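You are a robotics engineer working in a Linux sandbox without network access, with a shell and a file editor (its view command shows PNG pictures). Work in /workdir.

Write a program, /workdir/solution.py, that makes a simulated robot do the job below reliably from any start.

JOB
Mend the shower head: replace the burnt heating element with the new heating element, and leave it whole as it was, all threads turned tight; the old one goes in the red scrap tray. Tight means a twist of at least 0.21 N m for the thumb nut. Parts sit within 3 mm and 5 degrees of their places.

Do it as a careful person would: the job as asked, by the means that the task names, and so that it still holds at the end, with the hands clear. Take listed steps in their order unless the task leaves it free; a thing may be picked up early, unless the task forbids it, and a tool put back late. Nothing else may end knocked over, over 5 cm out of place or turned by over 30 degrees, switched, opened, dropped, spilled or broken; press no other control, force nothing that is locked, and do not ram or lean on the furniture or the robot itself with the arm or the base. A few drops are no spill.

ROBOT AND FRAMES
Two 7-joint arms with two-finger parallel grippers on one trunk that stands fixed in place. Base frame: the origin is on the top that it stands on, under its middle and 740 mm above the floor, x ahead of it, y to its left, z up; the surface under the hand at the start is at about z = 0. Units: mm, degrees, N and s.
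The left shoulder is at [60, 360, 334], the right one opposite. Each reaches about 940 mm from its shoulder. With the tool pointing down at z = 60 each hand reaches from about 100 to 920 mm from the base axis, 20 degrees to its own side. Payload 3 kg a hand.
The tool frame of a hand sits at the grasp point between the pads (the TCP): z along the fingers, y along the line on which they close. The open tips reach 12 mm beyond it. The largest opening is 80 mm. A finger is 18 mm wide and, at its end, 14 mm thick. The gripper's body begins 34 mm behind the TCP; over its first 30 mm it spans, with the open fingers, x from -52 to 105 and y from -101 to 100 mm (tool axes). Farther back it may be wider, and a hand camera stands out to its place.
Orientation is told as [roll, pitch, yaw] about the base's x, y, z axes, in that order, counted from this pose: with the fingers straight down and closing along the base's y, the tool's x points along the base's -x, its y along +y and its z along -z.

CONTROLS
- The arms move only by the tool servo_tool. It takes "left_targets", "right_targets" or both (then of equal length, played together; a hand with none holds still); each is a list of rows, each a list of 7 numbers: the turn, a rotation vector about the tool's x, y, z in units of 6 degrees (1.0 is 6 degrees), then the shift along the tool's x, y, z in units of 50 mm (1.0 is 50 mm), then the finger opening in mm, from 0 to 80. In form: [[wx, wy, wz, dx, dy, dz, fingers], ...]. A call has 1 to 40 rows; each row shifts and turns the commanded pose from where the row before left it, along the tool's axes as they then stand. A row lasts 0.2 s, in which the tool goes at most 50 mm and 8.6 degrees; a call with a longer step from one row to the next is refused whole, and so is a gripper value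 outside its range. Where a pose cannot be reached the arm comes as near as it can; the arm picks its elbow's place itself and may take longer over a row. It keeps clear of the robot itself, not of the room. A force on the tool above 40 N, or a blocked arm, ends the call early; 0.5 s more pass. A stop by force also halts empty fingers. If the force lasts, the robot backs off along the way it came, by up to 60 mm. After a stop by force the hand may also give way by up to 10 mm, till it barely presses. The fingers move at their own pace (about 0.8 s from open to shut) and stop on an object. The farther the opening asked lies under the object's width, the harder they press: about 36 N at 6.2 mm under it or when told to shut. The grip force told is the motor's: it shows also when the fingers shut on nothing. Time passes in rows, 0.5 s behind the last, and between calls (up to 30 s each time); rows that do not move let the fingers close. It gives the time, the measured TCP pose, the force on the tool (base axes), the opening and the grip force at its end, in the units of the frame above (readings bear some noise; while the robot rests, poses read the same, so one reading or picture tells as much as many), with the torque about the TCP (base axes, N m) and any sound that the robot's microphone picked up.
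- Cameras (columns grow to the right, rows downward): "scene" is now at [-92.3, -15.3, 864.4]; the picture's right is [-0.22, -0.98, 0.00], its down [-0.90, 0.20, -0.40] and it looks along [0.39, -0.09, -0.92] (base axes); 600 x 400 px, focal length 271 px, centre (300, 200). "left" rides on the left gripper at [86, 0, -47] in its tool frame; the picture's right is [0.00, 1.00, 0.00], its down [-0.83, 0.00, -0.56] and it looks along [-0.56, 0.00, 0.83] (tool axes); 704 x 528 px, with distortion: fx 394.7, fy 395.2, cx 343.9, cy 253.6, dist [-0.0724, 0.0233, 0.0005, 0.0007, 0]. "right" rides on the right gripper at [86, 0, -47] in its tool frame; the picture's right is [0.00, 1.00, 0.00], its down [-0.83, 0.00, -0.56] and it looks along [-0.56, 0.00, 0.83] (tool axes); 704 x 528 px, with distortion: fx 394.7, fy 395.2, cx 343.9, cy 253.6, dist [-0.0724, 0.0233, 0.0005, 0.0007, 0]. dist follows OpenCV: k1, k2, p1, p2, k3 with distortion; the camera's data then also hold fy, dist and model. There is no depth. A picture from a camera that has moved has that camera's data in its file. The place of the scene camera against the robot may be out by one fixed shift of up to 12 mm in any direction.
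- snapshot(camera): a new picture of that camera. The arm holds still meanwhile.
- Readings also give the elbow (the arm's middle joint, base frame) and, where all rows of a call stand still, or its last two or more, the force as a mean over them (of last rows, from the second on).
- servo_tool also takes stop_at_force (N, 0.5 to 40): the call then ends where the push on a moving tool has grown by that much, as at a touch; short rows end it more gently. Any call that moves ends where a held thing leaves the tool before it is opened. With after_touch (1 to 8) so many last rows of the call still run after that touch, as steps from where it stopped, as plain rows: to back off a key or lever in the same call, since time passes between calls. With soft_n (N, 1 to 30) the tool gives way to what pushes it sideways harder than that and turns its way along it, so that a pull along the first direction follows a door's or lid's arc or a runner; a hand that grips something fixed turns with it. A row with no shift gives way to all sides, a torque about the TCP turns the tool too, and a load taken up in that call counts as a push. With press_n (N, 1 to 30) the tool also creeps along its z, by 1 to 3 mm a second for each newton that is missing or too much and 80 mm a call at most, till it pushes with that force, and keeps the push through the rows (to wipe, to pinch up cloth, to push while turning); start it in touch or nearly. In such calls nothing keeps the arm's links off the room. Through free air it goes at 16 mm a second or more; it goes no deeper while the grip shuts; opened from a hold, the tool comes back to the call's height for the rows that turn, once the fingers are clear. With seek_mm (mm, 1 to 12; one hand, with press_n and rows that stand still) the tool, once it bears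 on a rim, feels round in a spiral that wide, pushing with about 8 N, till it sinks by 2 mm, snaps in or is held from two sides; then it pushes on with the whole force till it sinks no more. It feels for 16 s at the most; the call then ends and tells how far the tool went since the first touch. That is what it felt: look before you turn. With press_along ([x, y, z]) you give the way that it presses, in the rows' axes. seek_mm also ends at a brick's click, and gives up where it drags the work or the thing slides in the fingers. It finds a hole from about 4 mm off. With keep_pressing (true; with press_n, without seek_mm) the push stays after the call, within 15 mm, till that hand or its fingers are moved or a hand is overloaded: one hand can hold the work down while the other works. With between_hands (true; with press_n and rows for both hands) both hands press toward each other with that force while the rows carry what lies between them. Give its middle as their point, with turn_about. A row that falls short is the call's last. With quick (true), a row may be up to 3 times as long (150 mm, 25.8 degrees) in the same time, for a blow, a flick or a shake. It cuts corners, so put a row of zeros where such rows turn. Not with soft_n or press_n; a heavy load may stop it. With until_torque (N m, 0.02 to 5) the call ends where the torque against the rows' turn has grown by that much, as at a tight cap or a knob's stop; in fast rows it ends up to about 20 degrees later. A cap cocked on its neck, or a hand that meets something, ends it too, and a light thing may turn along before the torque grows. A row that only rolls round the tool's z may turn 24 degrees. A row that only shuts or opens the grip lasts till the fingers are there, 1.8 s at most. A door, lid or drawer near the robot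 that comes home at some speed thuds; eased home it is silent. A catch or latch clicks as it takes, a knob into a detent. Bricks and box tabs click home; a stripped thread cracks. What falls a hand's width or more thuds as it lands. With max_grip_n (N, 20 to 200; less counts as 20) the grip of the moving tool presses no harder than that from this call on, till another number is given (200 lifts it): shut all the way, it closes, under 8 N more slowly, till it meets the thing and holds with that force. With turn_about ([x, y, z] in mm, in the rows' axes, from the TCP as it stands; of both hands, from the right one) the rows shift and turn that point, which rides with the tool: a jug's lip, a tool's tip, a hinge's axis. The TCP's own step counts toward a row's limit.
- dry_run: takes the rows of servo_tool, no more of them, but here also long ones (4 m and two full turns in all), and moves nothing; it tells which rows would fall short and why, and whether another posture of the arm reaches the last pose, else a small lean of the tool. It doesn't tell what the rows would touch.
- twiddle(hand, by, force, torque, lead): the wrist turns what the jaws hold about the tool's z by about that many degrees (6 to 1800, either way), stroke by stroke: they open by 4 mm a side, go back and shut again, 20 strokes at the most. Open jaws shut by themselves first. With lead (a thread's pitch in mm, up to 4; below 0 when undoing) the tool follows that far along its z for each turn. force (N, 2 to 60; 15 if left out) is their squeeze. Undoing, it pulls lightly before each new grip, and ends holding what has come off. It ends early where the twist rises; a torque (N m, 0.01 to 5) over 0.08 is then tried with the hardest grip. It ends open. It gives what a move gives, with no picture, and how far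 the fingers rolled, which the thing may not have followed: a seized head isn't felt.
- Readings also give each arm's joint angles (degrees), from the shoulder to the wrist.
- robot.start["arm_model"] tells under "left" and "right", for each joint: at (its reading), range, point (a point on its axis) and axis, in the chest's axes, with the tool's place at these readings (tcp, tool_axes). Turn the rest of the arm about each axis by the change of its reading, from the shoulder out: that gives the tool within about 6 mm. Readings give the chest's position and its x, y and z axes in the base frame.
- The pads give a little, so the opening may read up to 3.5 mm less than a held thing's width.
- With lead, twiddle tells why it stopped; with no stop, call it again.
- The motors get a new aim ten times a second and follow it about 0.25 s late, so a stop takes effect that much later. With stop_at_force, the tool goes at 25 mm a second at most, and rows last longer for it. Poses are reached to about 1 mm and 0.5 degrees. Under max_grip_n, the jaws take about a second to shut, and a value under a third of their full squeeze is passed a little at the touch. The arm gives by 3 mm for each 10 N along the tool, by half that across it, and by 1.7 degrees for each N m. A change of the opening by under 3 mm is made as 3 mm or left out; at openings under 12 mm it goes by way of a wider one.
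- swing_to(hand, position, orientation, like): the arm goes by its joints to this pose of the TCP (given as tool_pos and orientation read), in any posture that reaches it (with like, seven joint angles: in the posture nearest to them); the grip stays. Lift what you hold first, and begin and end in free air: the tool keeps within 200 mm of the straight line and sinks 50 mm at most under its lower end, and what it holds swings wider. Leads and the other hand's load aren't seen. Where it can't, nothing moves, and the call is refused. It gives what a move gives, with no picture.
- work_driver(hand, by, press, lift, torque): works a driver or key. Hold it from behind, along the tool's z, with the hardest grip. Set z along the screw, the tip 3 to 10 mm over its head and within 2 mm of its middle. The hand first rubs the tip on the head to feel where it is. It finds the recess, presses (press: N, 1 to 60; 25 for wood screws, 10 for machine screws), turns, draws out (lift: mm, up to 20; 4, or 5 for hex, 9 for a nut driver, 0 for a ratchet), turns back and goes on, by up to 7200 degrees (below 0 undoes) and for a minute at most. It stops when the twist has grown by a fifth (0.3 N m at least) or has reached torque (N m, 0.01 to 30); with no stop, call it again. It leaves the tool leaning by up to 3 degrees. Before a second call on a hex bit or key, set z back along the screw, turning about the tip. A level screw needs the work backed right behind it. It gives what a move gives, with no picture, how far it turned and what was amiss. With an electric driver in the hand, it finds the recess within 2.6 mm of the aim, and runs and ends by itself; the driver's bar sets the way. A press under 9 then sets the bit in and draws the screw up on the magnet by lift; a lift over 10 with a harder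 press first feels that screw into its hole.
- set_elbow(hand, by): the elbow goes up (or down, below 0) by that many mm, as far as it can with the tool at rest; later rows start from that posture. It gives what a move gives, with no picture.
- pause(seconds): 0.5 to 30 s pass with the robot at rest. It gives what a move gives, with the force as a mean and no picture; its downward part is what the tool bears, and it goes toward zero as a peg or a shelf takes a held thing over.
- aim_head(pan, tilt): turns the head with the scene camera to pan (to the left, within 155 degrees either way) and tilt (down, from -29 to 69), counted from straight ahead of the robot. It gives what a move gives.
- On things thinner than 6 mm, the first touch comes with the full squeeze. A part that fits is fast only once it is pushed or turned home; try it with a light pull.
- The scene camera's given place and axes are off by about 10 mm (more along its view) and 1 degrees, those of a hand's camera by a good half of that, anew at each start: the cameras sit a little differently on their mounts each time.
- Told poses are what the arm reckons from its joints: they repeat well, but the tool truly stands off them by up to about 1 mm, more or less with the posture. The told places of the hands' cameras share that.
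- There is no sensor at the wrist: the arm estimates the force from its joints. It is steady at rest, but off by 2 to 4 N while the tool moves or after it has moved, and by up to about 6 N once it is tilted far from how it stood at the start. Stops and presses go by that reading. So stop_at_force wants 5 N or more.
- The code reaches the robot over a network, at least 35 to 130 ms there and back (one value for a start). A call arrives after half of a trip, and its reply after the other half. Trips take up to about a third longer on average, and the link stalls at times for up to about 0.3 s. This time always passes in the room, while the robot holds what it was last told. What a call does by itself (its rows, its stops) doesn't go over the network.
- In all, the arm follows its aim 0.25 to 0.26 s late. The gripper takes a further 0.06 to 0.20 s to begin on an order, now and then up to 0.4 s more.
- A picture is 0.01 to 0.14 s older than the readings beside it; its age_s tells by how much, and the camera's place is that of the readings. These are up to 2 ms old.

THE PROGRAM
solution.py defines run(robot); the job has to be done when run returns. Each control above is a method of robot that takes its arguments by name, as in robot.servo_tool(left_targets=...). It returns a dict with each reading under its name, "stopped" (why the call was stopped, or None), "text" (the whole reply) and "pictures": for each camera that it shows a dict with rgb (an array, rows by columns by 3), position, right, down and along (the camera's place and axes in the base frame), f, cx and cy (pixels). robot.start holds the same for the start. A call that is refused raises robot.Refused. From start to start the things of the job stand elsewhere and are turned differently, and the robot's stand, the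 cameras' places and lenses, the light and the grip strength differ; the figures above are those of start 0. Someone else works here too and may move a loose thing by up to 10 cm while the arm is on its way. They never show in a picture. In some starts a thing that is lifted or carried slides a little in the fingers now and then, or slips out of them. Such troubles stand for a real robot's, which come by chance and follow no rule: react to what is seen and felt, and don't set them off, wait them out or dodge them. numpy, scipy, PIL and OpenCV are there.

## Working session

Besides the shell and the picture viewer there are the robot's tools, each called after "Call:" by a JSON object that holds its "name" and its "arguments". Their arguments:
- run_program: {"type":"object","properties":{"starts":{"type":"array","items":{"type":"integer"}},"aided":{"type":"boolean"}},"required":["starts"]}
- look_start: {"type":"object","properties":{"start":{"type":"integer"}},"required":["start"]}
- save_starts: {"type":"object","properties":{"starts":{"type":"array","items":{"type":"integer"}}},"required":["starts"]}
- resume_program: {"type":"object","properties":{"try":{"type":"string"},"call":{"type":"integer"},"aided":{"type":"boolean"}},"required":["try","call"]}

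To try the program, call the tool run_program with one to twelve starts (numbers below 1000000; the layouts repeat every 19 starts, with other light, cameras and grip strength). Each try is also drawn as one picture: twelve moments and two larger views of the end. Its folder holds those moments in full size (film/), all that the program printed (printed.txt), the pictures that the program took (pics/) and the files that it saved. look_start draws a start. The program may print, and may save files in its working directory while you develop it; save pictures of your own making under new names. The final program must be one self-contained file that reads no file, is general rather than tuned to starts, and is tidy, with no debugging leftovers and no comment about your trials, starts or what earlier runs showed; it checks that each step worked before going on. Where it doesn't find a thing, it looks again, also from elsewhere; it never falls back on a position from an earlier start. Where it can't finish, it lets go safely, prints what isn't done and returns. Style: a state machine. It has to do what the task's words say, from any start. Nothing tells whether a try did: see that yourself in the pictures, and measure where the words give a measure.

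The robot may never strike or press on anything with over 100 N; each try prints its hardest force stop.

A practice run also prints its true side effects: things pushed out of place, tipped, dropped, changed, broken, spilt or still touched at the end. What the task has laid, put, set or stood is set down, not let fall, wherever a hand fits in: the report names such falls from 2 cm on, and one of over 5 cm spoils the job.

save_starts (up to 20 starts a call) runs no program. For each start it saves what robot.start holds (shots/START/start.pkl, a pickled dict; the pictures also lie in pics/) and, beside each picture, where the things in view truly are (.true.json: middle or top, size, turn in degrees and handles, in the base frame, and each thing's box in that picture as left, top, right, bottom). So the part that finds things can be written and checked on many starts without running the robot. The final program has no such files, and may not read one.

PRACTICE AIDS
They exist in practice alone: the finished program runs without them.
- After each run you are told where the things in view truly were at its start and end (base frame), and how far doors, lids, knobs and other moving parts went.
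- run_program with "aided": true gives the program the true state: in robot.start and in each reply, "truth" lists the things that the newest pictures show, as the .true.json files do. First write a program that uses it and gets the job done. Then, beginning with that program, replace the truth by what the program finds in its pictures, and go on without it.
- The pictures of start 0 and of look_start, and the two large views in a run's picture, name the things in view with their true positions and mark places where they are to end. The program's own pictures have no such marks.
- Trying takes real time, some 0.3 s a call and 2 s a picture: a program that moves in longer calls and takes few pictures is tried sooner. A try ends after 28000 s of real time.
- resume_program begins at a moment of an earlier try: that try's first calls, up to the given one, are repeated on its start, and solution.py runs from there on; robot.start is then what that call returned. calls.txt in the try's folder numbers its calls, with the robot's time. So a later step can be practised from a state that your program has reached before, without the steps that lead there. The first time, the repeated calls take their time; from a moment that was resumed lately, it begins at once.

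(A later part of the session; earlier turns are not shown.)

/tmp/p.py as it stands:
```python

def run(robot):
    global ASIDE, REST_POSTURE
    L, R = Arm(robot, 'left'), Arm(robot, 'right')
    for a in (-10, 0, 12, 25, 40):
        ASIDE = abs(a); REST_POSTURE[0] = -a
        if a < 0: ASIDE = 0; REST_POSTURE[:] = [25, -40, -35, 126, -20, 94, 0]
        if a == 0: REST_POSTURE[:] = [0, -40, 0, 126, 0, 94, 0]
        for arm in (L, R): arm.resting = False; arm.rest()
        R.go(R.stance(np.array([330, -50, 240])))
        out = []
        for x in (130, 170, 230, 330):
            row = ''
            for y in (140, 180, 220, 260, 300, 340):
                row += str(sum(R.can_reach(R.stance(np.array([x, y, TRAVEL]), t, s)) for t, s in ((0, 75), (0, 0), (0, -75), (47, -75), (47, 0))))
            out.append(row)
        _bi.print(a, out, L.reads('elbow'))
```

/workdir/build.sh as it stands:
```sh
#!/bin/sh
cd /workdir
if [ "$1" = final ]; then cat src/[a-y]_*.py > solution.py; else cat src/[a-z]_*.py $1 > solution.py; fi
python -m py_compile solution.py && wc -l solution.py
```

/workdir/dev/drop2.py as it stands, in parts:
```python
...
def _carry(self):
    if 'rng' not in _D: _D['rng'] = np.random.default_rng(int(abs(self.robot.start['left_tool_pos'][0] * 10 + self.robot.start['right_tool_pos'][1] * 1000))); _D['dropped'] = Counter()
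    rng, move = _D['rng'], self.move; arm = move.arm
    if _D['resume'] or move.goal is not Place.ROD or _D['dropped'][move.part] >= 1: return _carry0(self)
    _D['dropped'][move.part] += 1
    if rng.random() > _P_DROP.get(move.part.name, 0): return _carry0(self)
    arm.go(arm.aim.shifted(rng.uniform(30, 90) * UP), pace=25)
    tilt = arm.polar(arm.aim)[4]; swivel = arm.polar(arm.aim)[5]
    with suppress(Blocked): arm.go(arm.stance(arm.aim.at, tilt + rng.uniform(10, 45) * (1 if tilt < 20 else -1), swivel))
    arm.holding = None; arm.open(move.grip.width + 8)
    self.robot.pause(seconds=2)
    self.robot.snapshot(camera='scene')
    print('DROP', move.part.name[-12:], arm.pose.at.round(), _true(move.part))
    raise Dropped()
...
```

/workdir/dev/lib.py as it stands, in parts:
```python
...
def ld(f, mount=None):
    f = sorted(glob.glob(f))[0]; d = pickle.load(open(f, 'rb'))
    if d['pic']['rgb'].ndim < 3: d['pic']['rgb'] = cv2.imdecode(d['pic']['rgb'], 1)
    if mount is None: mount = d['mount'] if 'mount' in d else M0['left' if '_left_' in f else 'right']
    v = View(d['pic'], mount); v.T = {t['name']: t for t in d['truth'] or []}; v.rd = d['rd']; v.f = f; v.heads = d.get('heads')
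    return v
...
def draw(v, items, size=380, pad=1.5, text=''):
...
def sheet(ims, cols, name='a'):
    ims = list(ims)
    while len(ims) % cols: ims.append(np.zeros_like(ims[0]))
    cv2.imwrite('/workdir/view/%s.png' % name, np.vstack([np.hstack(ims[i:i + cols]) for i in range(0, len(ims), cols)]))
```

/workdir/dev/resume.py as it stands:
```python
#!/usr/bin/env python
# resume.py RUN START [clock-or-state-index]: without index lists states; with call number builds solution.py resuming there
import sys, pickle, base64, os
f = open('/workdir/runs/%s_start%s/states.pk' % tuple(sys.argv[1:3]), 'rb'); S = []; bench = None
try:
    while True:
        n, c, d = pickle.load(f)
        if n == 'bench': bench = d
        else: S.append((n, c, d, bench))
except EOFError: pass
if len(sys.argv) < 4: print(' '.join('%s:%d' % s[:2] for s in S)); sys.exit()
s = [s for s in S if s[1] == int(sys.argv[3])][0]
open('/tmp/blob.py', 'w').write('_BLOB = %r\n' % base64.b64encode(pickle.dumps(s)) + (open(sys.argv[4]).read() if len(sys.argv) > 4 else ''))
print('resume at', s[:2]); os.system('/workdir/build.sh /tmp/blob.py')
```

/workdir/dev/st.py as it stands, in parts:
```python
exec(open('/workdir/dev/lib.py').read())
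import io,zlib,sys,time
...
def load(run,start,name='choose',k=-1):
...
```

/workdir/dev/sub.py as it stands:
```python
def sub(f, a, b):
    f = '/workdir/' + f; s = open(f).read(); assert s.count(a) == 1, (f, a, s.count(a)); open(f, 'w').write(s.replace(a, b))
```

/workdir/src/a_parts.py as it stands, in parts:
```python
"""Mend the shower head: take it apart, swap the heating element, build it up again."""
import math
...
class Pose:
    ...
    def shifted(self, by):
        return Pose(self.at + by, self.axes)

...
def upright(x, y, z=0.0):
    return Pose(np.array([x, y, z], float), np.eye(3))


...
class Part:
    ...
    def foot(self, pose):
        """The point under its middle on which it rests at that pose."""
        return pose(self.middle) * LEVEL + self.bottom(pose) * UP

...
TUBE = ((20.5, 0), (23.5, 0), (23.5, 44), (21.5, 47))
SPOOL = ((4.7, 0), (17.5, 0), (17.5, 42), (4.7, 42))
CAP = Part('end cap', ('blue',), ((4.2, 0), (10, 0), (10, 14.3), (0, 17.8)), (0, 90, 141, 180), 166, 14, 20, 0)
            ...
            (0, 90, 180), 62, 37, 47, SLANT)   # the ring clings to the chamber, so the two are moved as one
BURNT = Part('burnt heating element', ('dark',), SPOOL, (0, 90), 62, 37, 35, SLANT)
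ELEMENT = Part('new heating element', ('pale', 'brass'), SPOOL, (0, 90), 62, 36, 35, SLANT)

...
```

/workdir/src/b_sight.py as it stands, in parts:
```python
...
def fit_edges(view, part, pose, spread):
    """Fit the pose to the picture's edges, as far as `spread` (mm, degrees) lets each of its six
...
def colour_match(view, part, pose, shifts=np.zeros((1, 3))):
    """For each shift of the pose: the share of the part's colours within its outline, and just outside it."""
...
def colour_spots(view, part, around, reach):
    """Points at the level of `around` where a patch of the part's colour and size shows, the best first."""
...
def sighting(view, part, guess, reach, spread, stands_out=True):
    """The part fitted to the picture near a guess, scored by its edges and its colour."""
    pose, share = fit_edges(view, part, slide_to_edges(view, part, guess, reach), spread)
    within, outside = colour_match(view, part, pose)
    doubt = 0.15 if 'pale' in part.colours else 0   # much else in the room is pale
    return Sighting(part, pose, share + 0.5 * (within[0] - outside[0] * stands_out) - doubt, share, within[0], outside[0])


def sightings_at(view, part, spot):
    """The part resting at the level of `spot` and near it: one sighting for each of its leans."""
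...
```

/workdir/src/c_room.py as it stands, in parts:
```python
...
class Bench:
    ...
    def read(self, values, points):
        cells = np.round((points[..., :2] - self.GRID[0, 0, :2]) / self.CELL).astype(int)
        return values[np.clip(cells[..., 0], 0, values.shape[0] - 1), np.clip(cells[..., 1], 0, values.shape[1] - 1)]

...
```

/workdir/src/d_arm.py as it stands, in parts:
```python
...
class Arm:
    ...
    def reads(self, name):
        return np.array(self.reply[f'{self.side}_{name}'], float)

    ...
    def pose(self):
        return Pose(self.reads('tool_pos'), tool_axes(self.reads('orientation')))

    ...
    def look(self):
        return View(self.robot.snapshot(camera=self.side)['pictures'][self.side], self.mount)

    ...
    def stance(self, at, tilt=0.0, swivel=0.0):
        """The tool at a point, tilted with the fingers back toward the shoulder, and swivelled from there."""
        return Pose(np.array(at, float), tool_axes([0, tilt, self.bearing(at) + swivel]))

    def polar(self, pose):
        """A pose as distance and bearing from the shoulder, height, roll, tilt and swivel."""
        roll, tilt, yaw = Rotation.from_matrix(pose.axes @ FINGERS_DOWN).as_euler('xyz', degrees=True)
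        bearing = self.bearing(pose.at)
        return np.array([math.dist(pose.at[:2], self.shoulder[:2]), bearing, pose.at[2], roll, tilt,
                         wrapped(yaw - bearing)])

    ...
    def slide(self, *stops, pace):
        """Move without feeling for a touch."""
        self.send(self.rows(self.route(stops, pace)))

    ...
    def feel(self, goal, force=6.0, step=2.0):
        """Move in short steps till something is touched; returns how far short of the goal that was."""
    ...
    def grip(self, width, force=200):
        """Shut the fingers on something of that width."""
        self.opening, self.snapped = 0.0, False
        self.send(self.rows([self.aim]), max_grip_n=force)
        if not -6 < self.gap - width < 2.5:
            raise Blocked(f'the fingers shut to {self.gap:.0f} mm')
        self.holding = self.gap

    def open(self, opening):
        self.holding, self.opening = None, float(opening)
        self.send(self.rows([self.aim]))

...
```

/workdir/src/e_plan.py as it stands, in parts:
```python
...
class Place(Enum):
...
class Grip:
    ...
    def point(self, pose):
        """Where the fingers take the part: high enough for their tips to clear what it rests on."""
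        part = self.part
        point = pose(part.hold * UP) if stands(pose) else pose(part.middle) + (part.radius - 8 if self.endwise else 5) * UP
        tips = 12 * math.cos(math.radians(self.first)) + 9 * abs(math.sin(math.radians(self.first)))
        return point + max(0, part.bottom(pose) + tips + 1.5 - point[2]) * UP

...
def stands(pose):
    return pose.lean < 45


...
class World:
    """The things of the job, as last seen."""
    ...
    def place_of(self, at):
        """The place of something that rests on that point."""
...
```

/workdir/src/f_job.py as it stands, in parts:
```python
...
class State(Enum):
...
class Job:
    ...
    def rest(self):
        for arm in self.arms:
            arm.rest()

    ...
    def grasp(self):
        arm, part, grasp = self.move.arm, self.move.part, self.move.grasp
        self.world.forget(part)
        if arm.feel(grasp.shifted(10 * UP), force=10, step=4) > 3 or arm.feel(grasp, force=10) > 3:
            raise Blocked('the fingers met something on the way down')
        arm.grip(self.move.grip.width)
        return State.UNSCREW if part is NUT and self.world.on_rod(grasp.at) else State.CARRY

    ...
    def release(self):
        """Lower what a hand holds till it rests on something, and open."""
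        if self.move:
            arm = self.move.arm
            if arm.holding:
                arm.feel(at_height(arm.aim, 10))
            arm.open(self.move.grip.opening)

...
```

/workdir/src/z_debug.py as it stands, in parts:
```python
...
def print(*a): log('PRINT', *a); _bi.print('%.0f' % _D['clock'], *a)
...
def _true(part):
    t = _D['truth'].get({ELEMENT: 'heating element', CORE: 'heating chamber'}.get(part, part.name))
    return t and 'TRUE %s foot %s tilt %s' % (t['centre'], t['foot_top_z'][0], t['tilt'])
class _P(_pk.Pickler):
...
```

View /workdir/view/a.png

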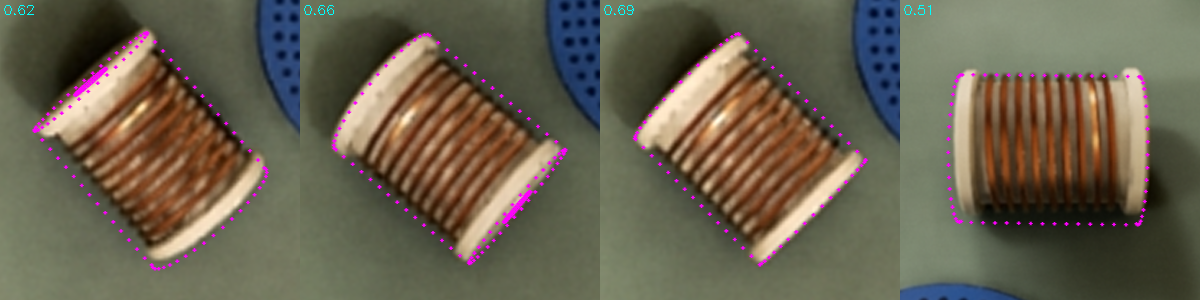

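```bash
cd /workdir; cat > /tmp/a.py <<'E'
exec(open('/workdir/dev/st.py').read())
job=load('050',8,'search',0); w=job.world
V=[ld('/workdir/runs/050_start8/my%03d*'%n) for n in (28,29,30,42)]+[ld(f) for f in sorted(glob.glob('/workdir/runs/049_start13/my04[3-5]*search*'))]
V=[v for v in V if 'heating element' in v.T and v.rgb.shape[1]==704]
P=[]
for v in V:
    a=np.array([*v.T['heating element']['centre'][:2],0.]); w.bench.open[:]=True; w.loose={}
    S=list(sightings_at(v,ELEMENT,a)); P.append(S[1].pose); print(v.f[-30:],'%.2f'%S[1].score, {c:round(float(colour_match(v,replace(ELEMENT,colours=(c,)),S[1].pose)[0][0]),2) for c in v.colours})
for R in (17.5,16.8):
 for r in (14.5,15,15.5,16):
  for t in (3,4):
    E=replace(ELEMENT,profile=((4.7,0),(R,0),(R,t),(r,t),(r,42-t),(R,42-t),(R,42),(4.7,42)))
    print(R,r,t,[round(fit_edges(v,E,p.shifted(-1.3*UP),(3,3,0,0,0,15))[1],2) for v,p in zip(V,P)])
E
python /tmp/a.py
```

```text
_start8/my028_left_search_.pkl 0.60 {'mat': 0.02, 'blue': 0.0, 'red': 0.0, 'brass': 0.3, 'pale': 0.37, 'grey': 0.44, 'dark': 0.34}
_start8/my029_left_search_.pkl 0.67 {'mat': 0.02, 'blue': 0.0, 'red': 0.0, 'brass': 0.16, 'pale': 0.27, 'grey': 0.54, 'dark': 0.27}
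_start8/my030_left_search_.pkl 0.72 {'mat': 0.03, 'blue': 0.0, 'red': 0.0, 'brass': 0.35, 'pale': 0.39, 'grey': 0.54, 'dark': 0.34}
proach_new-heating-element.pkl 0.48 {'mat': 0.16, 'blue': 0.0, 'red': 0.0, 'brass': 0.42, 'pale': 0.21, 'grey': 0.28, 'dark': 0.17}
start13/my043_left_search_.pkl 0.85 {'mat': 0.0, 'blue': 0.0, 'red': 0.0, 'brass': 0.02, 'pale': 0.65, 'grey': 0.51, 'dark': 0.26}
17.5 14.5 3 [np.float64(0.59), np.float64(0.71), np.float64(0.68), np.float64(0.32), np.float64(0.64)]
17.5 14.5 4 [np.float64(0.64), np.float64(0.68), np.float64(0.79), np.float64(0.4), np.float64(0.61)]
17.5 15 3 [np.float64(0.57), np.float64(0.73), np.float64(0.66), np.float64(0.34), np.float64(0.65)]
17.5 15 4 [np.float64(0.61), np.float64(0.71), np.float64(0.78), np.float64(0.42), np.float64(0.61)]
17.5 15.5 3 [np.float64(0.55), np.float64(0.7), np.float64(0.6), np.float64(0.32), np.float64(0.67)]
17.5 15.5 4 [np.float64(0.61), np.float64(0.7), np.float64(0.73), np.float64(0.51), np.float64(0.66)]
17.5 16 3 [np.float64(0.47), np.float64(0.62), np.float64(0.53), np.float64(0.32), np.float64(0.66)]
17.5 16 4 [np.float64(0.62), np.float64(0.73), np.float64(0.74), np.float64(0.46), np.float64(0.67)]
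16.8 14.5 3 [np.float64(0.68), np.float64(0.73), np.float64(0.68), np.float64(0.36), np.float64(0.61)]
16.8 14.5 4 [np.float64(0.67), np.float64(0.71), np.float64(0.78), np.float64(0.39), np.float64(0.6)]
16.8 15 3 [np.float64(0.6), np.float64(0.72), np.float64(0.67), np.float64(0.37), np.float64(0.63)]
16.8 15 4 [np.float64(0.66), np.float64(0.72), np.float64(0.8), np.float64(0.44), np.float64(0.63)]
16.8 15.5 3 [np.float64(0.59), np.float64(0.69), np.float64(0.61), np.float64(0.34), np.float64(0.63)]
16.8 15.5 4 [np.float64(0.67), np.float64(0.72), np.float64(0.76), np.float64(0.5), np.float64(0.65)]
16.8 16 3 [np.float64(0.54), np.float64(0.64), np.float64(0.64), np.float64(0.33), np.float64(0.62)]
16.8 16 4 [np.float64(0.72), np.float64(0.7), np.float64(0.72), np.float64(0.47), np.float64(0.69)]
```

```bash
cd /workdir; for s in 0 1 2 4 5; do awk '/GRASP/{p=$0} /max_grip_n/ && p~/GRASP/{split(p,a," "); for(i=1;i<=NF;i++) if($i=="gap") printf "%s:%s ", a[4], $(i+1); p=""}' runs/043_start$s/log.txt; echo; done; cat dev/apperr.py | head -30; ls shots | tr '\n' ' '; ls shots/0 shots/0/pics
```

```text
end:18.8 thumb:30.6 spray:27.4 filter:22.5 heating:46.0 burnt:33.3 new:33.1 heating:46.0 filter:23.8 spray:27.4 thumb:29.2 end:19.2 




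import sys,glob,re,numpy as np
for g in sys.argv[1:]:
    E=[]
    for f in glob.glob('/workdir/runs/%s_*/log.txt'%g):
        L=open(f).read().split('\n')
        for i,l in enumerate(L):
            if '  move ' in l and 'APPROACH' in L[i+1]:
                t=np.array(re.search(r'\[([^\]]*)\]',l).group(1).split(),float)+[0,0,75]
                j=i+2
                while j+1<len(L) and ' p [' in L[j+1] and 'snap' not in L[j+1]: j+=1
                if ' p [' in L[j] and 'reach' not in L[j]:
                    p=np.array(re.search(r' p \[([^\]]*)\]',L[j]).group(1).split(','),float); E.append(np.linalg.norm(p-t))
    E=np.array(E); print(g,len(E),np.percentile(E,[50,75,90,97,100]).round(1))
0 1 10 11 12 13 14 15 16 17 18 2 3 4 5 6 7 8 9 shots/0:
pics
start.pkl

shots/0/pics:
000_left.json
000_left.png
000_left.true.json
000_right.json
000_right.png
000_right.true.json
000_scene.json
000_scene.png
000_scene.true.jsonawk: fatal: cannot open file `runs/043_start1/log.txt' for reading: No such file or directory
awk: fatal: cannot open file `runs/043_start2/log.txt' for reading: No such file or directory
awk: fatal: cannot open file `runs/043_start4/log.txt' for reading: No such file or directory
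awk: fatal: cannot open file `runs/043_start5/log.txt' for reading: No such file or directory
```

```bash
cd /workdir; cat > dev/t6.py <<'E'
exec(open('/workdir/dev/lib.py').read())
SP=((4.7,0),(17.5,0),(17.5,4),(15.5,4),(15.5,38),(17.5,38),(17.5,42),(4.7,42))
OLD=((4.7, 0), (17.5, 0), (17.5, 42), (4.7, 42))
F={'old':(OLD,('pale','brass')),'prof':(SP,('pale','brass')),'both':(SP,('pale','brass','grey'))}
for pat,name,base in (('approach_new','heating element',ELEMENT),('let_go_new','heating element',ELEMENT),('let_go_burnt','burnt heating element',BURNT)):
    V=[ld(f) for f in sorted(glob.glob('/workdir/runs/04[3-9]_*/my*%s*'%pat))]
    V=[v for v in V if name in v.T and v.T[name]['tilt']<5 and v.rgb.shape[1]==704]
    for k,(pr,co) in F.items():
        P=replace(base,profile=pr,colours=co if base is ELEMENT else base.colours); R=[]
        for v in V:
            t=v.T[name]; e=upright(*t['centre'][:2],t['foot_top_z'][0]); s=sighting(v,P,e.shifted(np.array([3,-2,0])),9,(3,3,0,0,0,10),stands_out=t['foot_top_z'][0]<50)
            R.append((s.score,math.dist(s.pose.at,e.at),s.outside))
        R=np.array(R); print(pat,k,len(R),np.percentile(R[:,0],[0,10,50,100]),np.percentile(R[:,1],[50,90,100]),R[:,2].max().round(2))
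V=[ld(f) for f in sorted(glob.glob('/workdir/runs/0[45]*/my*scene_map*'))]
for k,(pr,co) in F.items():
    P=replace(ELEMENT,profile=pr,colours=co); R=[]
    for v in V:
        t=v.T.get('heating element')
        if not t: continue
        S=[sighting(v,P,upright(*spot[:2]),12,(3,3,0,0,0,0)) for spot in colour_spots(v,P,BENCH_MIDDLE+P.middle,600)[:8]]
        R.append((max([s.score for s in S if math.dist(s.pose.at[:2],t['centre'][:2])<20],default=0),max([s.score for s in S if math.dist(s.pose.at[:2],t['centre'][:2])>=20],default=0)))
    R=np.array(R); print('scene',k,len(R),np.percentile(R[:,0],[0,10,50,100]),np.percentile(R[:,1],[50,90,100]))
E
python dev/t6.py
```

```text
approach_new old 24 [0.87 0.97 1.13 1.18] [0.9  1.53 2.31] 0.01
approach_new prof 24 [0.84 0.93 1.02 1.1 ] [0.91 1.58 2.27] 0.01
approach_new both 24 [0.84 0.94 1.02 1.1 ] [0.91 1.58 2.27] 0.01
let_go_new old 20 [0.75 0.79 0.87 1.09] [0.96 1.77 2.07] 1.0
let_go_new prof 20 [0.73 0.77 0.83 1.12] [0.94 1.77 1.97] 1.0
let_go_new both 20 [0.73 0.77 0.83 1.13] [0.94 1.77 1.97] 1.0
let_go_burnt old 19 [1.06 1.22 1.27 1.33] [1.02 1.44 1.57] 0.01
let_go_burnt prof 19 [1.04 1.15 1.17 1.23] [1.   1.41 1.53] 0.01
let_go_burnt both 19 [1.04 1.15 1.17 1.23] [1.   1.41 1.53] 0.01
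scene old 31 [0.   0.   0.99 1.08] [0.57 0.97 1.02]
scene prof 31 [0.   0.   0.99 1.1 ] [0.62 0.99 1.07]
scene both 31 [0.   0.   1.02 1.14] [0.62 0.98 1.14]
```

```bash
cd /workdir; sed -i 's/<20\]/<40]/; s/>=20\]/>=40]/' dev/t6.py; python dev/t6.py | tail -3; cat > /tmp/e.py <<'E'
exec(open('/workdir/dev/sub.py').read())
sub('src/a_parts.py', "SPOOL = ((4.7, 0), (17.5, 0), (17.5, 42), (4.7, 42))", "SPOOL = ((4.7, 0), (17.5, 0), (17.5, 4), (15.5, 4), (15.5, 38), (17.5, 38), (17.5, 42), (4.7, 42))")
sub('src/a_parts.py', "('pale', 'brass'), SPOOL", "('pale', 'brass', 'grey'), SPOOL")
sub('src/d_arm.py', "if not -6 < self.gap - width < 2.5:", "if not -8 < self.gap - width < 2.5:")
E
python /tmp/e.py; dev/resume.py 050 8 | cut -c1-1500 | tr ' ' '\n' | awk -F: '$2>200 && $2<310' | tr '\n' ' '
```

```text
scene old 31 [0.58 0.9  1.01 1.08] [0.55 0.62 0.66]
scene prof 31 [0.59 0.94 1.   1.1 ] [0.6  0.65 0.69]
scene both 31 [0.6  0.98 1.04 1.14] [0.6  0.65 0.69]
choose:203 approach:204 choose:206 approach:211 grasp:213 back_off:221 look_round:222 choose:227 search:227 choose:293 approach:297 look_round:299 choose:304 search:304 
```

```bash
cd /workdir; cat dev/drop2.py > /tmp/p.py; echo "_D['rng']=np.random.default_rng(5); _D['dropped']=Counter({ELEMENT:1})" >> /tmp/p.py; dev/resume.py 050 8 222 /tmp/p.py
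```

```text
1677 solution.py
resume at ('look_round', 222)
```

Call:
{"name": "resume_program", "arguments": {"try": "050_start8", "call": 222, "aided": true}}

```text
start 8: the program ran to its end; ended at 1005 s after 319 calls; force stops 0; side effects: none; picture: runs/051_start8/film.png
truly, at the start (base frame, mm): heating element middle [428.0, 202.0, 21.0], turned 119.0 degrees; spray head middle [270.0, -60.0, 120.0], turned -90.0 degrees; thumb nut middle [270.0, -60.0, 158.0], turned -90.0 degrees; end cap middle [270.0, -60.0, 175.0], turned -90.0 degrees; scrap top [320.0, -360.0, 4.0], turned -90.0 degrees; washer tin middle [640.0, 400.0, 159.0], turned -90.0 degrees; shower leaflet middle [573.0, -92.0, 133.0], turned -91.0 degrees
truly, at the end (base frame, mm): spray head middle [270.0, -60.0, 120.0], turned -90.0 degrees; thumb nut middle [270.0, -60.0, 158.0], turned 46.0 degrees; end cap middle [266.0, -150.0, 10.0], turned 42.0 degrees; burnt heating element middle [315.0, -355.0, 25.0], turned -155.0 degrees; scrap top [320.0, -360.0, 4.0], turned -90.0 degrees
738 DROP thumb nut [ 150. -181.   47.] TRUE [154.0, -167.0, 6.0] foot 0.0 tilt 0
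738 thumb nut: it slipped out of the fingers
928 DROP end cap [ 270. -240.   46.] TRUE [209.0, -179.0, 10.0] foot -2.0 tilt 90
928 end cap: it slipped out of the fingers
984 end cap: the fingers shut to 0 mm
1005 no hand can get at the end cap
1005 no hand can get at the end cap
1005 Given up: no hand can get at the end cap.
1005 Not in the head: end cap
```

```bash
cd /workdir; dev/lg 051 8 440 560 170 | grep -E "move|best|PRINT|max_grip" | head -20; echo; dev/lg 051 8 925 1010 200 | grep -v swing | cut -d' ' -f2- | head -70
```

```text
 444.9 #231 best ting element [351.4 195.1 17.5] lean 90 0.94(0.66 0.85 0.01) | [356.8 194.9 21. ] lean 0 0.63(0.44 0.85 0.17) TRUE [352.0,195.0,16.0] foot -7.0 tilt 90
 447.1 #234 best ting element [351.2 194.8 17.5] lean 90 0.95(0.73 0.73 0.00) | [356.8 194.9 21. ] lean 0 0.63(0.44 0.85 0.17) TRUE [352.0,195.0,16.0] foot -7.0 tilt 90
 449.2 #237 best ting element [351.7 194.9 17.5] lean 90 1.09(0.79 0.92 0.01) | [356.8 194.9 21. ] lean 0 0.63(0.44 0.85 0.17) TRUE [352.0,195.0,16.0] foot -7.0 tilt 90
 449.2 #237 best ting element [351.7 194.9 17.5] lean 90 1.09(0.79 0.92 0.01) | [356.8 194.9 21. ] lean 0 0.63(0.44 0.85 0.17) TRUE [352.0,195.0,16.0] foot -7.0 tilt 90
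 453.2 #241 move element BENCH right [351.7 194.9 27. ] [ 0. 44.9] -> [250. 220. 27.] [ 0. 60.] cost 761 cpu 0.4
 459.7 #243 best ting element [352.9 193.7 17.5] lean 90 0.79(0.52 0.85 0.00) | [356.1 189.8 21. ] lean 0 0.37(0.29 0.51 0.05) TRUE [352.0,195.0,16.0] foot -7.0 tilt 90
 467.5 #246 r 1 {'max_grip_n': 200} p [352.7,192.9,27.6] o [-0.1,-0.3,106.2] F [3.7,-1.8,1.4] Tz 0.21 gap 41.9 
 479.6 #254 best ting element [249.6 220.2 17.5] lean 90 0.84(0.56 0.85 0.00) | [250.2 218.7 17.5] lean 90 0.75(0.51 0.77 0.00) TRUE [249.0,221.0,16.0] foot -7.0 tilt 90
 487.6 #260 move element BENCH right [249.6 220.2 22.5] [-25. -30.] -> [430. 200. 26.1] [50. 90.] cost 658 cpu 0.5
 494.9 #262 best ting element [249.2 220.2 17.5] lean 90 0.88(0.54 0.98 0.00) | [249.1 220.2 17.5] lean 90 0.88(0.54 0.98 0.00) TRUE [249.0,221.0,16.0] foot -7.0 tilt 90
 502.4 #265 r 1 {'max_grip_n': 200} p [249.1,219.8,23.5] o [0.0,-24.7,43.1] F [2.1,-0.1,1.9] Tz 0.08 gap 31.9 
 518.2 #273 best ting element [433.3 197.8 21. ] lean 0 1.02(0.71 0.93 0.00) | [376.7 145.1 17.5] lean 90 0.32(0.23 0.54 0.05) TRUE [432.0,199.0,21.0] foot 0.0 tilt 0
 526.7 #279 move element ROD right [433.3 197.8 36. ] [47. 90.] -> [270.6 -60.4 98. ] [ 47. -15.] cost 368 cpu 0.1
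 533.7 #281 best ting element [433.1 197.9 21. ] lean 0 0.98(0.74 0.78 0.00) | [428.1 201.5 17.5] lean 90 0.43(0.27 0.62 0.00) TRUE [432.0,199.0,21.0] foot 0.0 tilt 0
 541.1 #284 r 1 {'max_grip_n': 200} p [433.7,197.5,36.2] o [0.1,47.0,146.3] F [2.0,-0.8,1.2] Tz -0.08 gap 32.2 

925.8 #486 l 1 p [270.2,-239.8,46.3] o [-0.1,11.6,-55.8] F [0.0,-2.3,0.3] Tz 0.13 gap 27.8 
928.4 #488 PRINT DROP end cap [ 270. -240. 46.] TRUE [209.0,-179.0,10.0] foot -2.0 tilt 90
928.4 #488 PRINT end cap: it slipped out of the fingers
928.4 #488 BACK_OFF end cap
929.5 #489 l 1 p [270.2,-239.8,46.3] o [-0.1,11.6,-55.8] F [0.1,-2.2,0.2] Tz 0.12 gap 36.8 
929.5 #489 LOOK_ROUND end cap
931.3 #490 l 6 p [270.1,-239.4,224.8] o [-0.1,11.6,-55.8] F [1.5,-1.9,1.3] Tz 0.12 gap 36.8 
936.4 #492 l 22 p [378.1,360.7,540.1] o [0.0,-0.2,0.2] F [-0.7,-2.9,1.6] Tz 0.14 gap 80.0 
937.2 #494 CHOOSE 
937.2 #494 SEARCH 
937.2 #496 dry l left hand would fall short: row 9 (row 9: the arm would meet the other arm; short by 105.0 mm and 9.0 degrees; another posture of the arm reaches the last pose)
942.2 #498 l 19 p [270.3,-120.0,250.1] o [0.1,30.0,-66.3] F [1.2,-1.6,1.3] Tz 0.01 gap 80.0 
942.2 #499 best end cap [ 208.7 -175.4 10. ] lean 90 1.06(0.59 0.94 0.00) | [ 207.1 -177.9 10.5] lean 141 0.98(0.53 0.89 0.00) TRUE [209.0,-179.0,10.0] foot -2.0 tilt 90
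942.2 #499 best end cap [ 208.7 -175.4 10. ] lean 90 1.06(0.59 0.94 0.00) | [ 207.1 -177.9 10.5] lean 141 0.98(0.53 0.89 0.00) TRUE [209.0,-179.0,10.0] foot -2.0 tilt 90
942.2 #499 CHOOSE 
947.0 #501 l 18 p [379.8,360.4,539.3] o [-0.2,-0.2,0.0] F [-0.7,-0.2,0.5] Tz -0.02 gap 80.0 
947.8 #503 dry r right hand would fall short: row 9,10,11,12,14 (row 9: joint 2,4 at its end (1 is at the shoulder); short by 92.0 mm and 0.0 degrees; another posture of th
947.8 #504 dry r right hand would fall short: row 9,10 (row 9: joint 2,4 at its end (1 is at the shoulder); short by 92.0 mm and 0.0 degrees; another posture of the arm reache
947.8 #505 dry l left hand would fall short: row 11 (row 11: the arm would meet the other arm; short by 70.0 mm and 0.0 degrees; another posture of the arm reaches the last pose
947.8 #506 dry l left hand would fall short: row 11 (row 11: the arm would meet the other arm; short by 70.0 mm and 0.0 degrees; another posture of the arm reaches the last pose
947.8 #507 dry l left hand would fall short: row 11,12,13,14 (row 11: the arm would meet the other arm; short by 88.0 mm and 0.0 degrees; another posture of the arm reaches t
947.8 #508 dry l left hand would fall short: row 11,12 (row 11: the arm would meet the other arm; short by 88.0 mm and 0.0 degrees; another posture of the arm reaches the last 
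947.8 #509 dry l left hand would fall short: row 10,11,12,13,14,15,16,17,18,19,20,21,22,23 (row 10: the arm would meet the other arm; short by 45.0 mm and 11.0 degr
947.8 #510 dry l left hand would fall short: row 10,11,12 (row 10: the arm would meet the other arm; short by 45.0 mm and 11.0 degrees; no clear posture reaches the last pose 
947.8 #511 dry l left hand would fall short: row 20,21 (row 20: joint 3,7 at its end (1 is at the shoulder); short by 49.0 mm and 1.0 degrees; another posture of the arm reach
947.8 #513 move end cap BENCH left [ 208.7 -175.4 16.2] [-25. 78.1] -> [350. 160. 16.2] [-25. 120.] cost 933 cpu 1.3
947.8 #513 APPROACH end cap
956.2 #514 l 26 p [208.4,-175.1,90.9] o [0.1,-24.9,3.8] F [-0.3,-1.4,1.2] Tz 0.16 gap 34.8 
956.2 #515 best end cap [ 210.1 -178.2 10. ] lean 90 1.18(0.70 1.00 0.04) | [ 209.7 -174.6 10. ] lean 90 0.98(0.54 0.91 0.02) TRUE [209.0,-179.0,10.0] foot -2.0 tilt 90
956.2 #515 CHOOSE end cap
958.2 #516 l 5 p [208.2,-175.5,225.1] o [0.0,-24.7,3.7] F [0.5,-0.6,1.6] Tz 0.13 gap 34.8 
963.2 #518 l 20 p [379.6,360.1,540.0] o [-0.1,-0.4,0.0] F [0.4,-0.9,0.8] Tz 0.01 gap 80.0 
968.1 #520 dry r right hand would fall short: row 9,10,11,12,15 (row 9: joint 2,4 at its end (1 is at the shoulder); short by 94.0 mm and 0.0 degrees; another posture of th
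968.1 #521 dry r right hand would fall short: row 9,10 (row 9: joint 2,4 at its end (1 is at the shoulder); short by 94.0 mm and 0.0 degrees; another posture of the arm reache
968.1 #522 move end cap BENCH left [ 210.1 -178.2 16.4] [32. -9.5] -> [270. 140. 16.4] [32. 30.] cost 806 cpu 1.9
968.1 #522 APPROACH end cap
977.0 #523 l 27 p [210.6,-178.1,91.1] o [0.2,32.0,-83.7] F [0.4,-1.8,1.9] Tz 0.08 gap 37.3 
977.0 #524 best end cap [ 209.3 -178.7 10. ] lean 90 1.05(0.55 1.00 0.01) | [ 209. -177.4 10.5] lean 141 0.88(0.43 0.90 0.00) TRUE [209.0,-179.0,10.0] foot -2.0 tilt 90
977.0 #524 GRASP end cap
981.5 #525 l 17 {'saf': 10} p [208.9,-179.1,27.3] o [0.1,32.2,-79.6] F [2.0,-1.7,1.5] Tz 0.15 gap 37.3 
983.3 #526 l 6 {'saf': 10} p [208.6,-178.7,17.5] o [0.1,32.2,-79.6] F [1.6,-1.0,1.8] Tz 0.1 gap 37.3 
984.5 #527 l 1 {'max_grip_n': 200} p [208.6,-178.7,17.5] o [0.1,32.2,-79.6] F [1.5,-0.9,1.8] Tz 0.09 gap 0.0 
984.5 #527 PRINT end cap: the fingers shut to 0 mm
984.5 #527 BACK_OFF end cap
985.7 #528 l 1 p [208.6,-178.7,17.4] o [0.1,32.2,-79.6] F [1.6,-1.0,1.7] Tz 0.1 gap 37.1 
985.7 #528 LOOK_ROUND end cap
987.7 #529 l 7 p [208.6,-178.3,226.4] o [0.1,31.9,-79.7] F [0.5,-0.9,0.5] Tz 0.08 gap 37.1 
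992.5 #531 l 21 p [379.4,359.5,540.7] o [-0.2,-0.1,0.1] F [0.7,-1.1,1.3] Tz 0.05 gap 79.6 
993.8 #533 CHOOSE 
993.8 #533 SEARCH 
999.1 #536 l 21 p [209.4,-179.1,250.2] o [0.0,30.1,-74.6] F [1.5,-2.0,0.0] Tz 0.01 gap 79.6 
999.1 #537 best end cap [ 265.6 -149.4 10. ] lean 90 1.02(0.58 0.90 0.01) | [ 265.2 -149.5 8.9] lean 0 0.92(0.47 0.92 0.01) TRUE [266.0,-150.0,10.0] foot -4.0 tilt 88
999.1 #537 best end cap [ 265.6 -149.4 10. ] lean 90 1.02(0.58 0.90 0.01) | [ 265.2 -149.5 8.9] lean 0 0.92(0.47 0.92 0.01) TRUE [266.0,-150.0,10.0] foot -4.0 tilt 88
999.1 #537 CHOOSE 
#539 l 20 p [379.5,361.0,540.0] o [-0.1,0.1,0.2] F [-0.2,0.4,0.6] Tz 0.14 gap 79.6 
#540 PRINT no hand can get at the end cap
#540 LOOK_ROUND 
#541 CHOOSE 
#541 PRINT no hand can get at the end cap
#541 GIVE_UP 
#541 PRINT Given up: no hand can get at the end cap.
#541 PRINT Not in the head: end cap
```

```bash
cd /workdir; cat > /tmp/a.py <<'E'
exec(open('/workdir/dev/st.py').read())
ims=[]
for f in sorted(glob.glob('/workdir/runs/051_start8/my*.pkl'))[-14:]:
    v=ld(f)
    if v.rgb.shape[1]!=704 or v.T.get('end cap',{}).get('tilt',0)<45: continue
    t=v.T['end cap']; a=np.array([*t['centre'][:2],0.])
    S=sorted(sightings_at(v,CAP,a),key=lambda s:-s.score); s=S[0]
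    hd=lambda p:math.degrees(math.atan2(p.axes[1,2],p.axes[0,2]))
    print(f[-34:],t,[(round(s.pose.lean),round(hd(s.pose)),round(s.score,2)) for s in S])
    ims.append(draw(v,[(CAP,s.pose)],size=300,pad=1.7,text='%.2f hd %.0f'%(s.score,hd(s.pose))))
sheet(ims,4)
E
python /tmp/a.py
```

```text
/051_start8/my036_left_search_.pkl {'name': 'end cap', 'centre': [209.0, -179.0, 10.0], 'size': [20.0, 20.0, 18.0], 'yaw': 8.0, 'tilt': 90, 'foot_top_z': [-2.0, 21.0]} [(90, -86, np.float64(1.01)), (141, -150, np.float64(0.98)), (0, 66, np.float64(0.78)), (180, -24, np.float64(0.77))]
t8/my037_left_approach_end-cap.pkl {'name': 'end cap', 'centre': [209.0, -179.0, 10.0], 'size': [20.0, 20.0, 18.0], 'yaw': 8.0, 'tilt': 90, 'foot_top_z': [-2.0, 21.0]} [(90, -84, np.float64(1.18)), (141, -172, np.float64(0.83)), (0, 73, np.float64(0.66)), (180, 143, np.float64(0.56))]
t8/my038_left_approach_end-cap.pkl {'name': 'end cap', 'centre': [209.0, -179.0, 10.0], 'size': [20.0, 20.0, 18.0], 'yaw': 8.0, 'tilt': 90, 'foot_top_z': [-2.0, 21.0]} [(90, -79, np.float64(1.01)), (141, 104, np.float64(0.84)), (0, 163, np.float64(0.76)), (180, -24, np.float64(0.74))]
/051_start8/my041_left_search_.pkl {'name': 'end cap', 'centre': [266.0, -150.0, 10.0], 'size': [20.0, 20.0, 18.0], 'yaw': 42.0, 'tilt': 88, 'foot_top_z': [-4.0, 24.0]} [(90, -46, np.float64(1.03)), (0, 153, np.float64(0.91)), (180, 54, np.float64(0.88)), (141, -43, np.float64(0.82))]
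```

View /workdir/view/a.png

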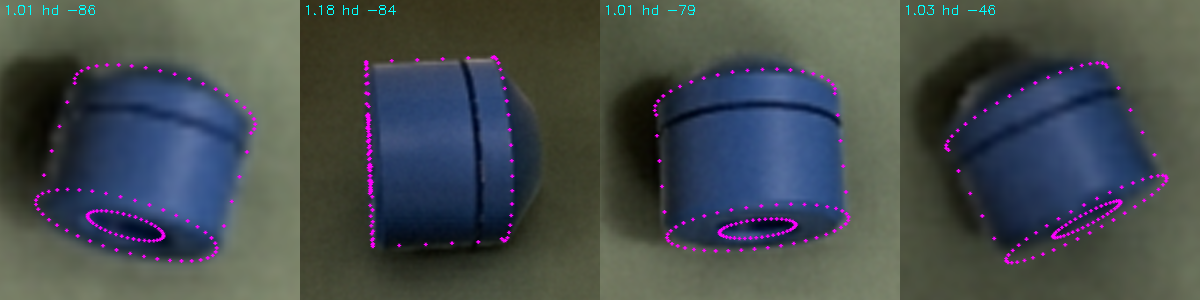

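```bash
cd /workdir; cat > /tmp/p.py <<'E'
def run(robot):
    job=Job(robot); _D['job']=job; arm=job.arms[0]; arm.opening=37.
    for tilt in (0,-25,32,50):
        arm.go(arm.stance([380,420,60],tilt,0)); arm.go(arm.stance([380,420,22],tilt,0))
        arm.feel(arm.stance([380,420,0],tilt,0),force=6,step=1); z=arm.pose.at[2]; f=arm.reads('wrist_force')
        arm.slide(arm.aim.shifted(1.5*UP),pace=3)
        print(tilt,z,f,arm.pose.at[2],arm.reads('wrist_force')); arm.go(arm.aim.shifted(40*UP))
E
./build.sh /tmp/p.py
```

```text
1662 solution.py
```

Call:
{"name": "run_program", "arguments": {"starts": [8], "aided": true}}

```text
start 8: the program crashed; ended at 0 s after 0 calls; force stops 0; side effects: none; picture: runs/052_start8/film.png
truly, at the start (base frame, mm): heating element middle [428.0, 202.0, 21.0], turned 119.0 degrees; spray head middle [270.0, -60.0, 120.0], turned -90.0 degrees; thumb nut middle [270.0, -60.0, 158.0], turned -90.0 degrees; end cap middle [270.0, -60.0, 175.0], turned -90.0 degrees; scrap top [320.0, -360.0, 4.0], turned -90.0 degrees; washer tin middle [640.0, 400.0, 159.0], turned -90.0 degrees; shower leaflet middle [573.0, -92.0, 133.0], turned -91.0 degrees
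truly, at the end (base frame, mm): heating element middle [428.0, 202.0, 21.0], turned 119.0 degrees; spray head middle [270.0, -60.0, 120.0], turned -90.0 degrees; thumb nut middle [270.0, -60.0, 158.0], turned -90.0 degrees; end cap middle [270.0, -60.0, 175.0], turned -90.0 degrees; scrap top [320.0, -360.0, 4.0], turned -90.0 degrees; washer tin middle [640.0, 400.0, 159.0], turned -90.0 degrees; shower leaflet middle [573.0, -92.0, 133.0], turned -91.0 degrees
Traceback (most recent call last):
  File "solution.py", line 1659, in run
    arm.go(arm.stance([380,420,60],tilt,0)); arm.go(arm.stance([380,420,22],tilt,0))
           ~~~~~~~~~~^^^^^^^^^^^^^^^^^^^^^
  File "solution.py", line 664, in stance
    return Pose(np.array(at, float), tool_axes([0, tilt, self.bearing(at) + swivel]))
                                                         ~~~~~~~~~~~~^^^^
  File "solution.py", line 660, in bearing
    return np.degrees(np.arctan2(at[..., 1] - self.shoulder[1], at[..., 0] - self.shoulder[0]))
                                 ~~^^^^^^^^
TypeError: list indices must be integers or slices, not tuple
```

```bash
cd /workdir; sed -i 's/arm.stance(\[380,420,\([0-9]*\)\]/arm.stance(np.array([380.,420,\1])/g' /tmp/p.py; ./build.sh /tmp/p.py
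```

```text
1662 solution.py
```

Call:
{"name": "run_program", "arguments": {"starts": [8], "aided": true}}

```text
start 8: the program crashed; ended at 34 s after 17 calls; force stops 1, the hardest at 40 N; side effects: none; picture: runs/053_start8/film.png
truly, at the start (base frame, mm): heating element middle [428.0, 202.0, 21.0], turned 119.0 degrees; spray head middle [270.0, -60.0, 120.0], turned -90.0 degrees; thumb nut middle [270.0, -60.0, 158.0], turned -90.0 degrees; end cap middle [270.0, -60.0, 175.0], turned -90.0 degrees; scrap top [320.0, -360.0, 4.0], turned -90.0 degrees; washer tin middle [640.0, 400.0, 159.0], turned -90.0 degrees; shower leaflet middle [573.0, -92.0, 133.0], turned -91.0 degrees
truly, at the end (base frame, mm): heating element middle [428.0, 202.0, 21.0], turned 119.0 degrees; spray head middle [270.0, -60.0, 120.0], turned -90.0 degrees; thumb nut middle [270.0, -60.0, 158.0], turned -90.0 degrees; end cap middle [270.0, -60.0, 175.0], turned -90.0 degrees; scrap top [320.0, -360.0, 4.0], turned -90.0 degrees; washer tin middle [640.0, 400.0, 159.0], turned -90.0 degrees; shower leaflet middle [573.0, -92.0, 133.0], turned -91.0 degrees
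0 0 12.5 [0.6 0.1 1.5] 13.5 [0.4 0.1 1.4]
0 -25 14.9 [ 0.7 -0.7  1.1] 16.0 [ 0.5 -0.7  1. ]
0 32 15.2 [-0.3 -1.9  0.9] 16.2 [-0.3 -1.4  0.1]
Traceback (most recent call last):
  File "solution.py", line 1659, in run
    arm.go(arm.stance(np.array([380.,420,60]),tilt,0)); arm.go(arm.stance(np.array([380.,420,22]),tilt,0))
                                                        ~~~~~~^^^^^^^^^^^^^^^^^^^^^^^^^^^^^^^^^^^^^^^^^^^^
  File "solution.py", line 738, in go
    self.slide(*stops, pace=pace)
    ~~~~~~~~~~^^^^^^^^^^^^^^^^^^^
  File "solution.py", line 734, in slide
    self.send(self.rows(self.route(stops, pace)))
    ~~~~~~~~~^^^^^^^^^^^^^^^^^^^^^^^^^^^^^^^^^^^^
  File "solution.py", line 725, in send
    raise Blocked(self.reply['stopped'])
<run_path>.Blocked: stopped in row 4 (left hand): the force on the tool passed its limit at 40 N (the readings are from after the stop); the commanded pose is now the measured one
```

```bash
cd /workdir; cat > /tmp/p.py <<'E'
def _grip(self, width, force=200):
    self.look(); print(self.pose.at, _true(CAP))
    for o in (26,22,18):
        self.open(o); self.look(); print(o, self.gap, self.reads('grasp_force'), _true(CAP))
    raise SystemError
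Arm.grip=_grip
E
dev/resume.py 051 8 524 /tmp/p.py; grep -n -E "^52[3-7]" runs/051_start8/calls.txt | cut -c1-150
```

```text
1662 solution.py
resume at ('grasp', 524)
523:523 977.0 s servo_tool
524:524 977.1 s snapshot
525:525 981.5 s servo_tool
526:526 983.3 s servo_tool
527:527 984.5 s servo_tool
```

Call:
{"name": "resume_program", "arguments": {"try": "051_start8", "call": 524, "aided": true}}

```text
start 8: the program ran to its end; ended at 980 s after 9 calls; force stops 8, the hardest at 40 N; side effects: none; picture: runs/054_start8/film.png
truly, at the start (base frame, mm): heating element middle [428.0, 202.0, 21.0], turned 119.0 degrees; spray head middle [270.0, -60.0, 120.0], turned -90.0 degrees; thumb nut middle [270.0, -60.0, 158.0], turned -90.0 degrees; end cap middle [270.0, -60.0, 175.0], turned -90.0 degrees; scrap top [320.0, -360.0, 4.0], turned -90.0 degrees; washer tin middle [640.0, 400.0, 159.0], turned -90.0 degrees; shower leaflet middle [573.0, -92.0, 133.0], turned -91.0 degrees
truly, at the end (base frame, mm): spray head middle [270.0, -60.0, 120.0], turned -86.0 degrees; thumb nut middle [270.0, -60.0, 165.0], turned 36.0 degrees; end cap middle [199.0, -47.0, 10.0], turned -141.0 degrees; burnt heating element middle [315.0, -355.0, 25.0], turned -155.0 degrees; scrap top [320.0, -360.0, 4.0], turned -90.0 degrees; red scrap tray middle [320.0, -360.0, 14.0], turned -90.0 degrees; shower leaflet middle [573.0, -92.0, 133.0], turned -91.0 degrees
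977 [ 208.7 -179.    17.5] TRUE [199.0, -47.0, 10.0] foot -2.0 tilt 90
978 26 26.0 0.1 TRUE [199.0, -47.0, 10.0] foot -2.0 tilt 90
979 22 22.0 0.0 TRUE [199.0, -47.0, 10.0] foot -2.0 tilt 90
980 18 17.9 0.0 TRUE [199.0, -47.0, 10.0] foot -2.0 tilt 90
980 Traceback (most recent call last):
  File "solution.py", line 1653, in run
    job, _D['resume'] = _load(_Spy(robot), _BLOB); job.run()
                                                   ~~~~~~~^^
  File "solution.py", line 1194, in run
    state = getattr(self, state.name.lower())()
  File "solution.py", line 1628, in g
    nxt = f(self)
  File "solution.py", line 1384, in grasp
    arm.grip(self.move.grip.width)
    ~~~~~~~~^^^^^^^^^^^^^^^^^^^^^^
  File "solution.py", line 1661, in _grip
    raise SystemError
SystemError
```

```bash
cd /workdir; python - <<'E'
exec(open('/workdir/dev/sub.py').read())
sub('src/e_plan.py', "tips + 1.5 - point[2]", "tips + 0.6 - point[2]")
E
cat > dev/rig.py <<'E'

# practice rig: topple a part again and again, and let the job stand it up
PATIENCE = 1000
_RIG = dict(todo=[CAP, NUT, ELEMENT], n=Counter(), N=4, toss=False, moves=0, gone=[])
_tasks0, _carry0, _give0 = World.tasks, Job.carry, Job.give_up
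def _tasks(self):
    R = _RIG; R['toss'] = False
    while R['todo']:
        part = R['todo'][0]
        if part in self.stack: return [(part, Place.BENCH)]
        pose = self.loose[part]
        if not (stands(pose) and self.place_of(part.foot(pose)) is Place.BENCH):
            R['moves'] += 1
            if R['moves'] > 12: print(' too many moves'); R['todo'].pop(0); R['moves'] = 0; continue
            return [(part, Place.BENCH)]
        if R['moves']: print('  up after', R['moves'], 'plans', _true(part)[-8:] if _true(part) else '')
        R['moves'] = 0
        if R['n'][part] < R['N']: R['toss'] = True; return [(part, Place.BENCH)]
        R['todo'].pop(0)
    return []
def _carry(self):
    if 'rng' not in _D: _D['rng'] = np.random.default_rng(int(abs(self.robot.start['left_tool_pos'][0] * 10 + self.robot.start['right_tool_pos'][1] * 1000)))
    rng, move = _D['rng'], self.move; arm = move.arm
    if not _RIG['toss']: return _carry0(self)
    _RIG['n'][move.part] += 1; _RIG['toss'] = False
    arm.go(arm.aim.shifted(rng.uniform(50, 110) * UP), pace=25)
    tilt, swivel = arm.polar(arm.aim)[4:]
    with suppress(Blocked): arm.go(arm.stance(arm.aim.at, tilt + rng.uniform(0, 40) * (1 if tilt < 20 else -1), swivel))
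    arm.holding = None; arm.open(move.grip.width + 8)
    self.robot.pause(seconds=2); arm.rest()
    self.robot.snapshot(camera='scene')
    print('DROP', move.part.name[-7:], (_true(move.part) or '').replace('TRUE', ''))
    self.world.trail[move.part] = move.grasp.at
    return State.LOOK_ROUND
def _give(self):
    part = _RIG['todo'].pop(0); print(' GAVE UP', part.name[-7:]); self.release(); _RIG['moves'] = 0
    self.world.mended = tuple(p for p in self.world.mended if p is not part)
    return State.LOOK_ROUND if _RIG['todo'] else State.END
World.tasks, Job.carry, Job.give_up = _tasks, _carry, _give
Job.finish = lambda self: State.END
E
./build.sh dev/rig.py
```

```text
1695 solution.py
```

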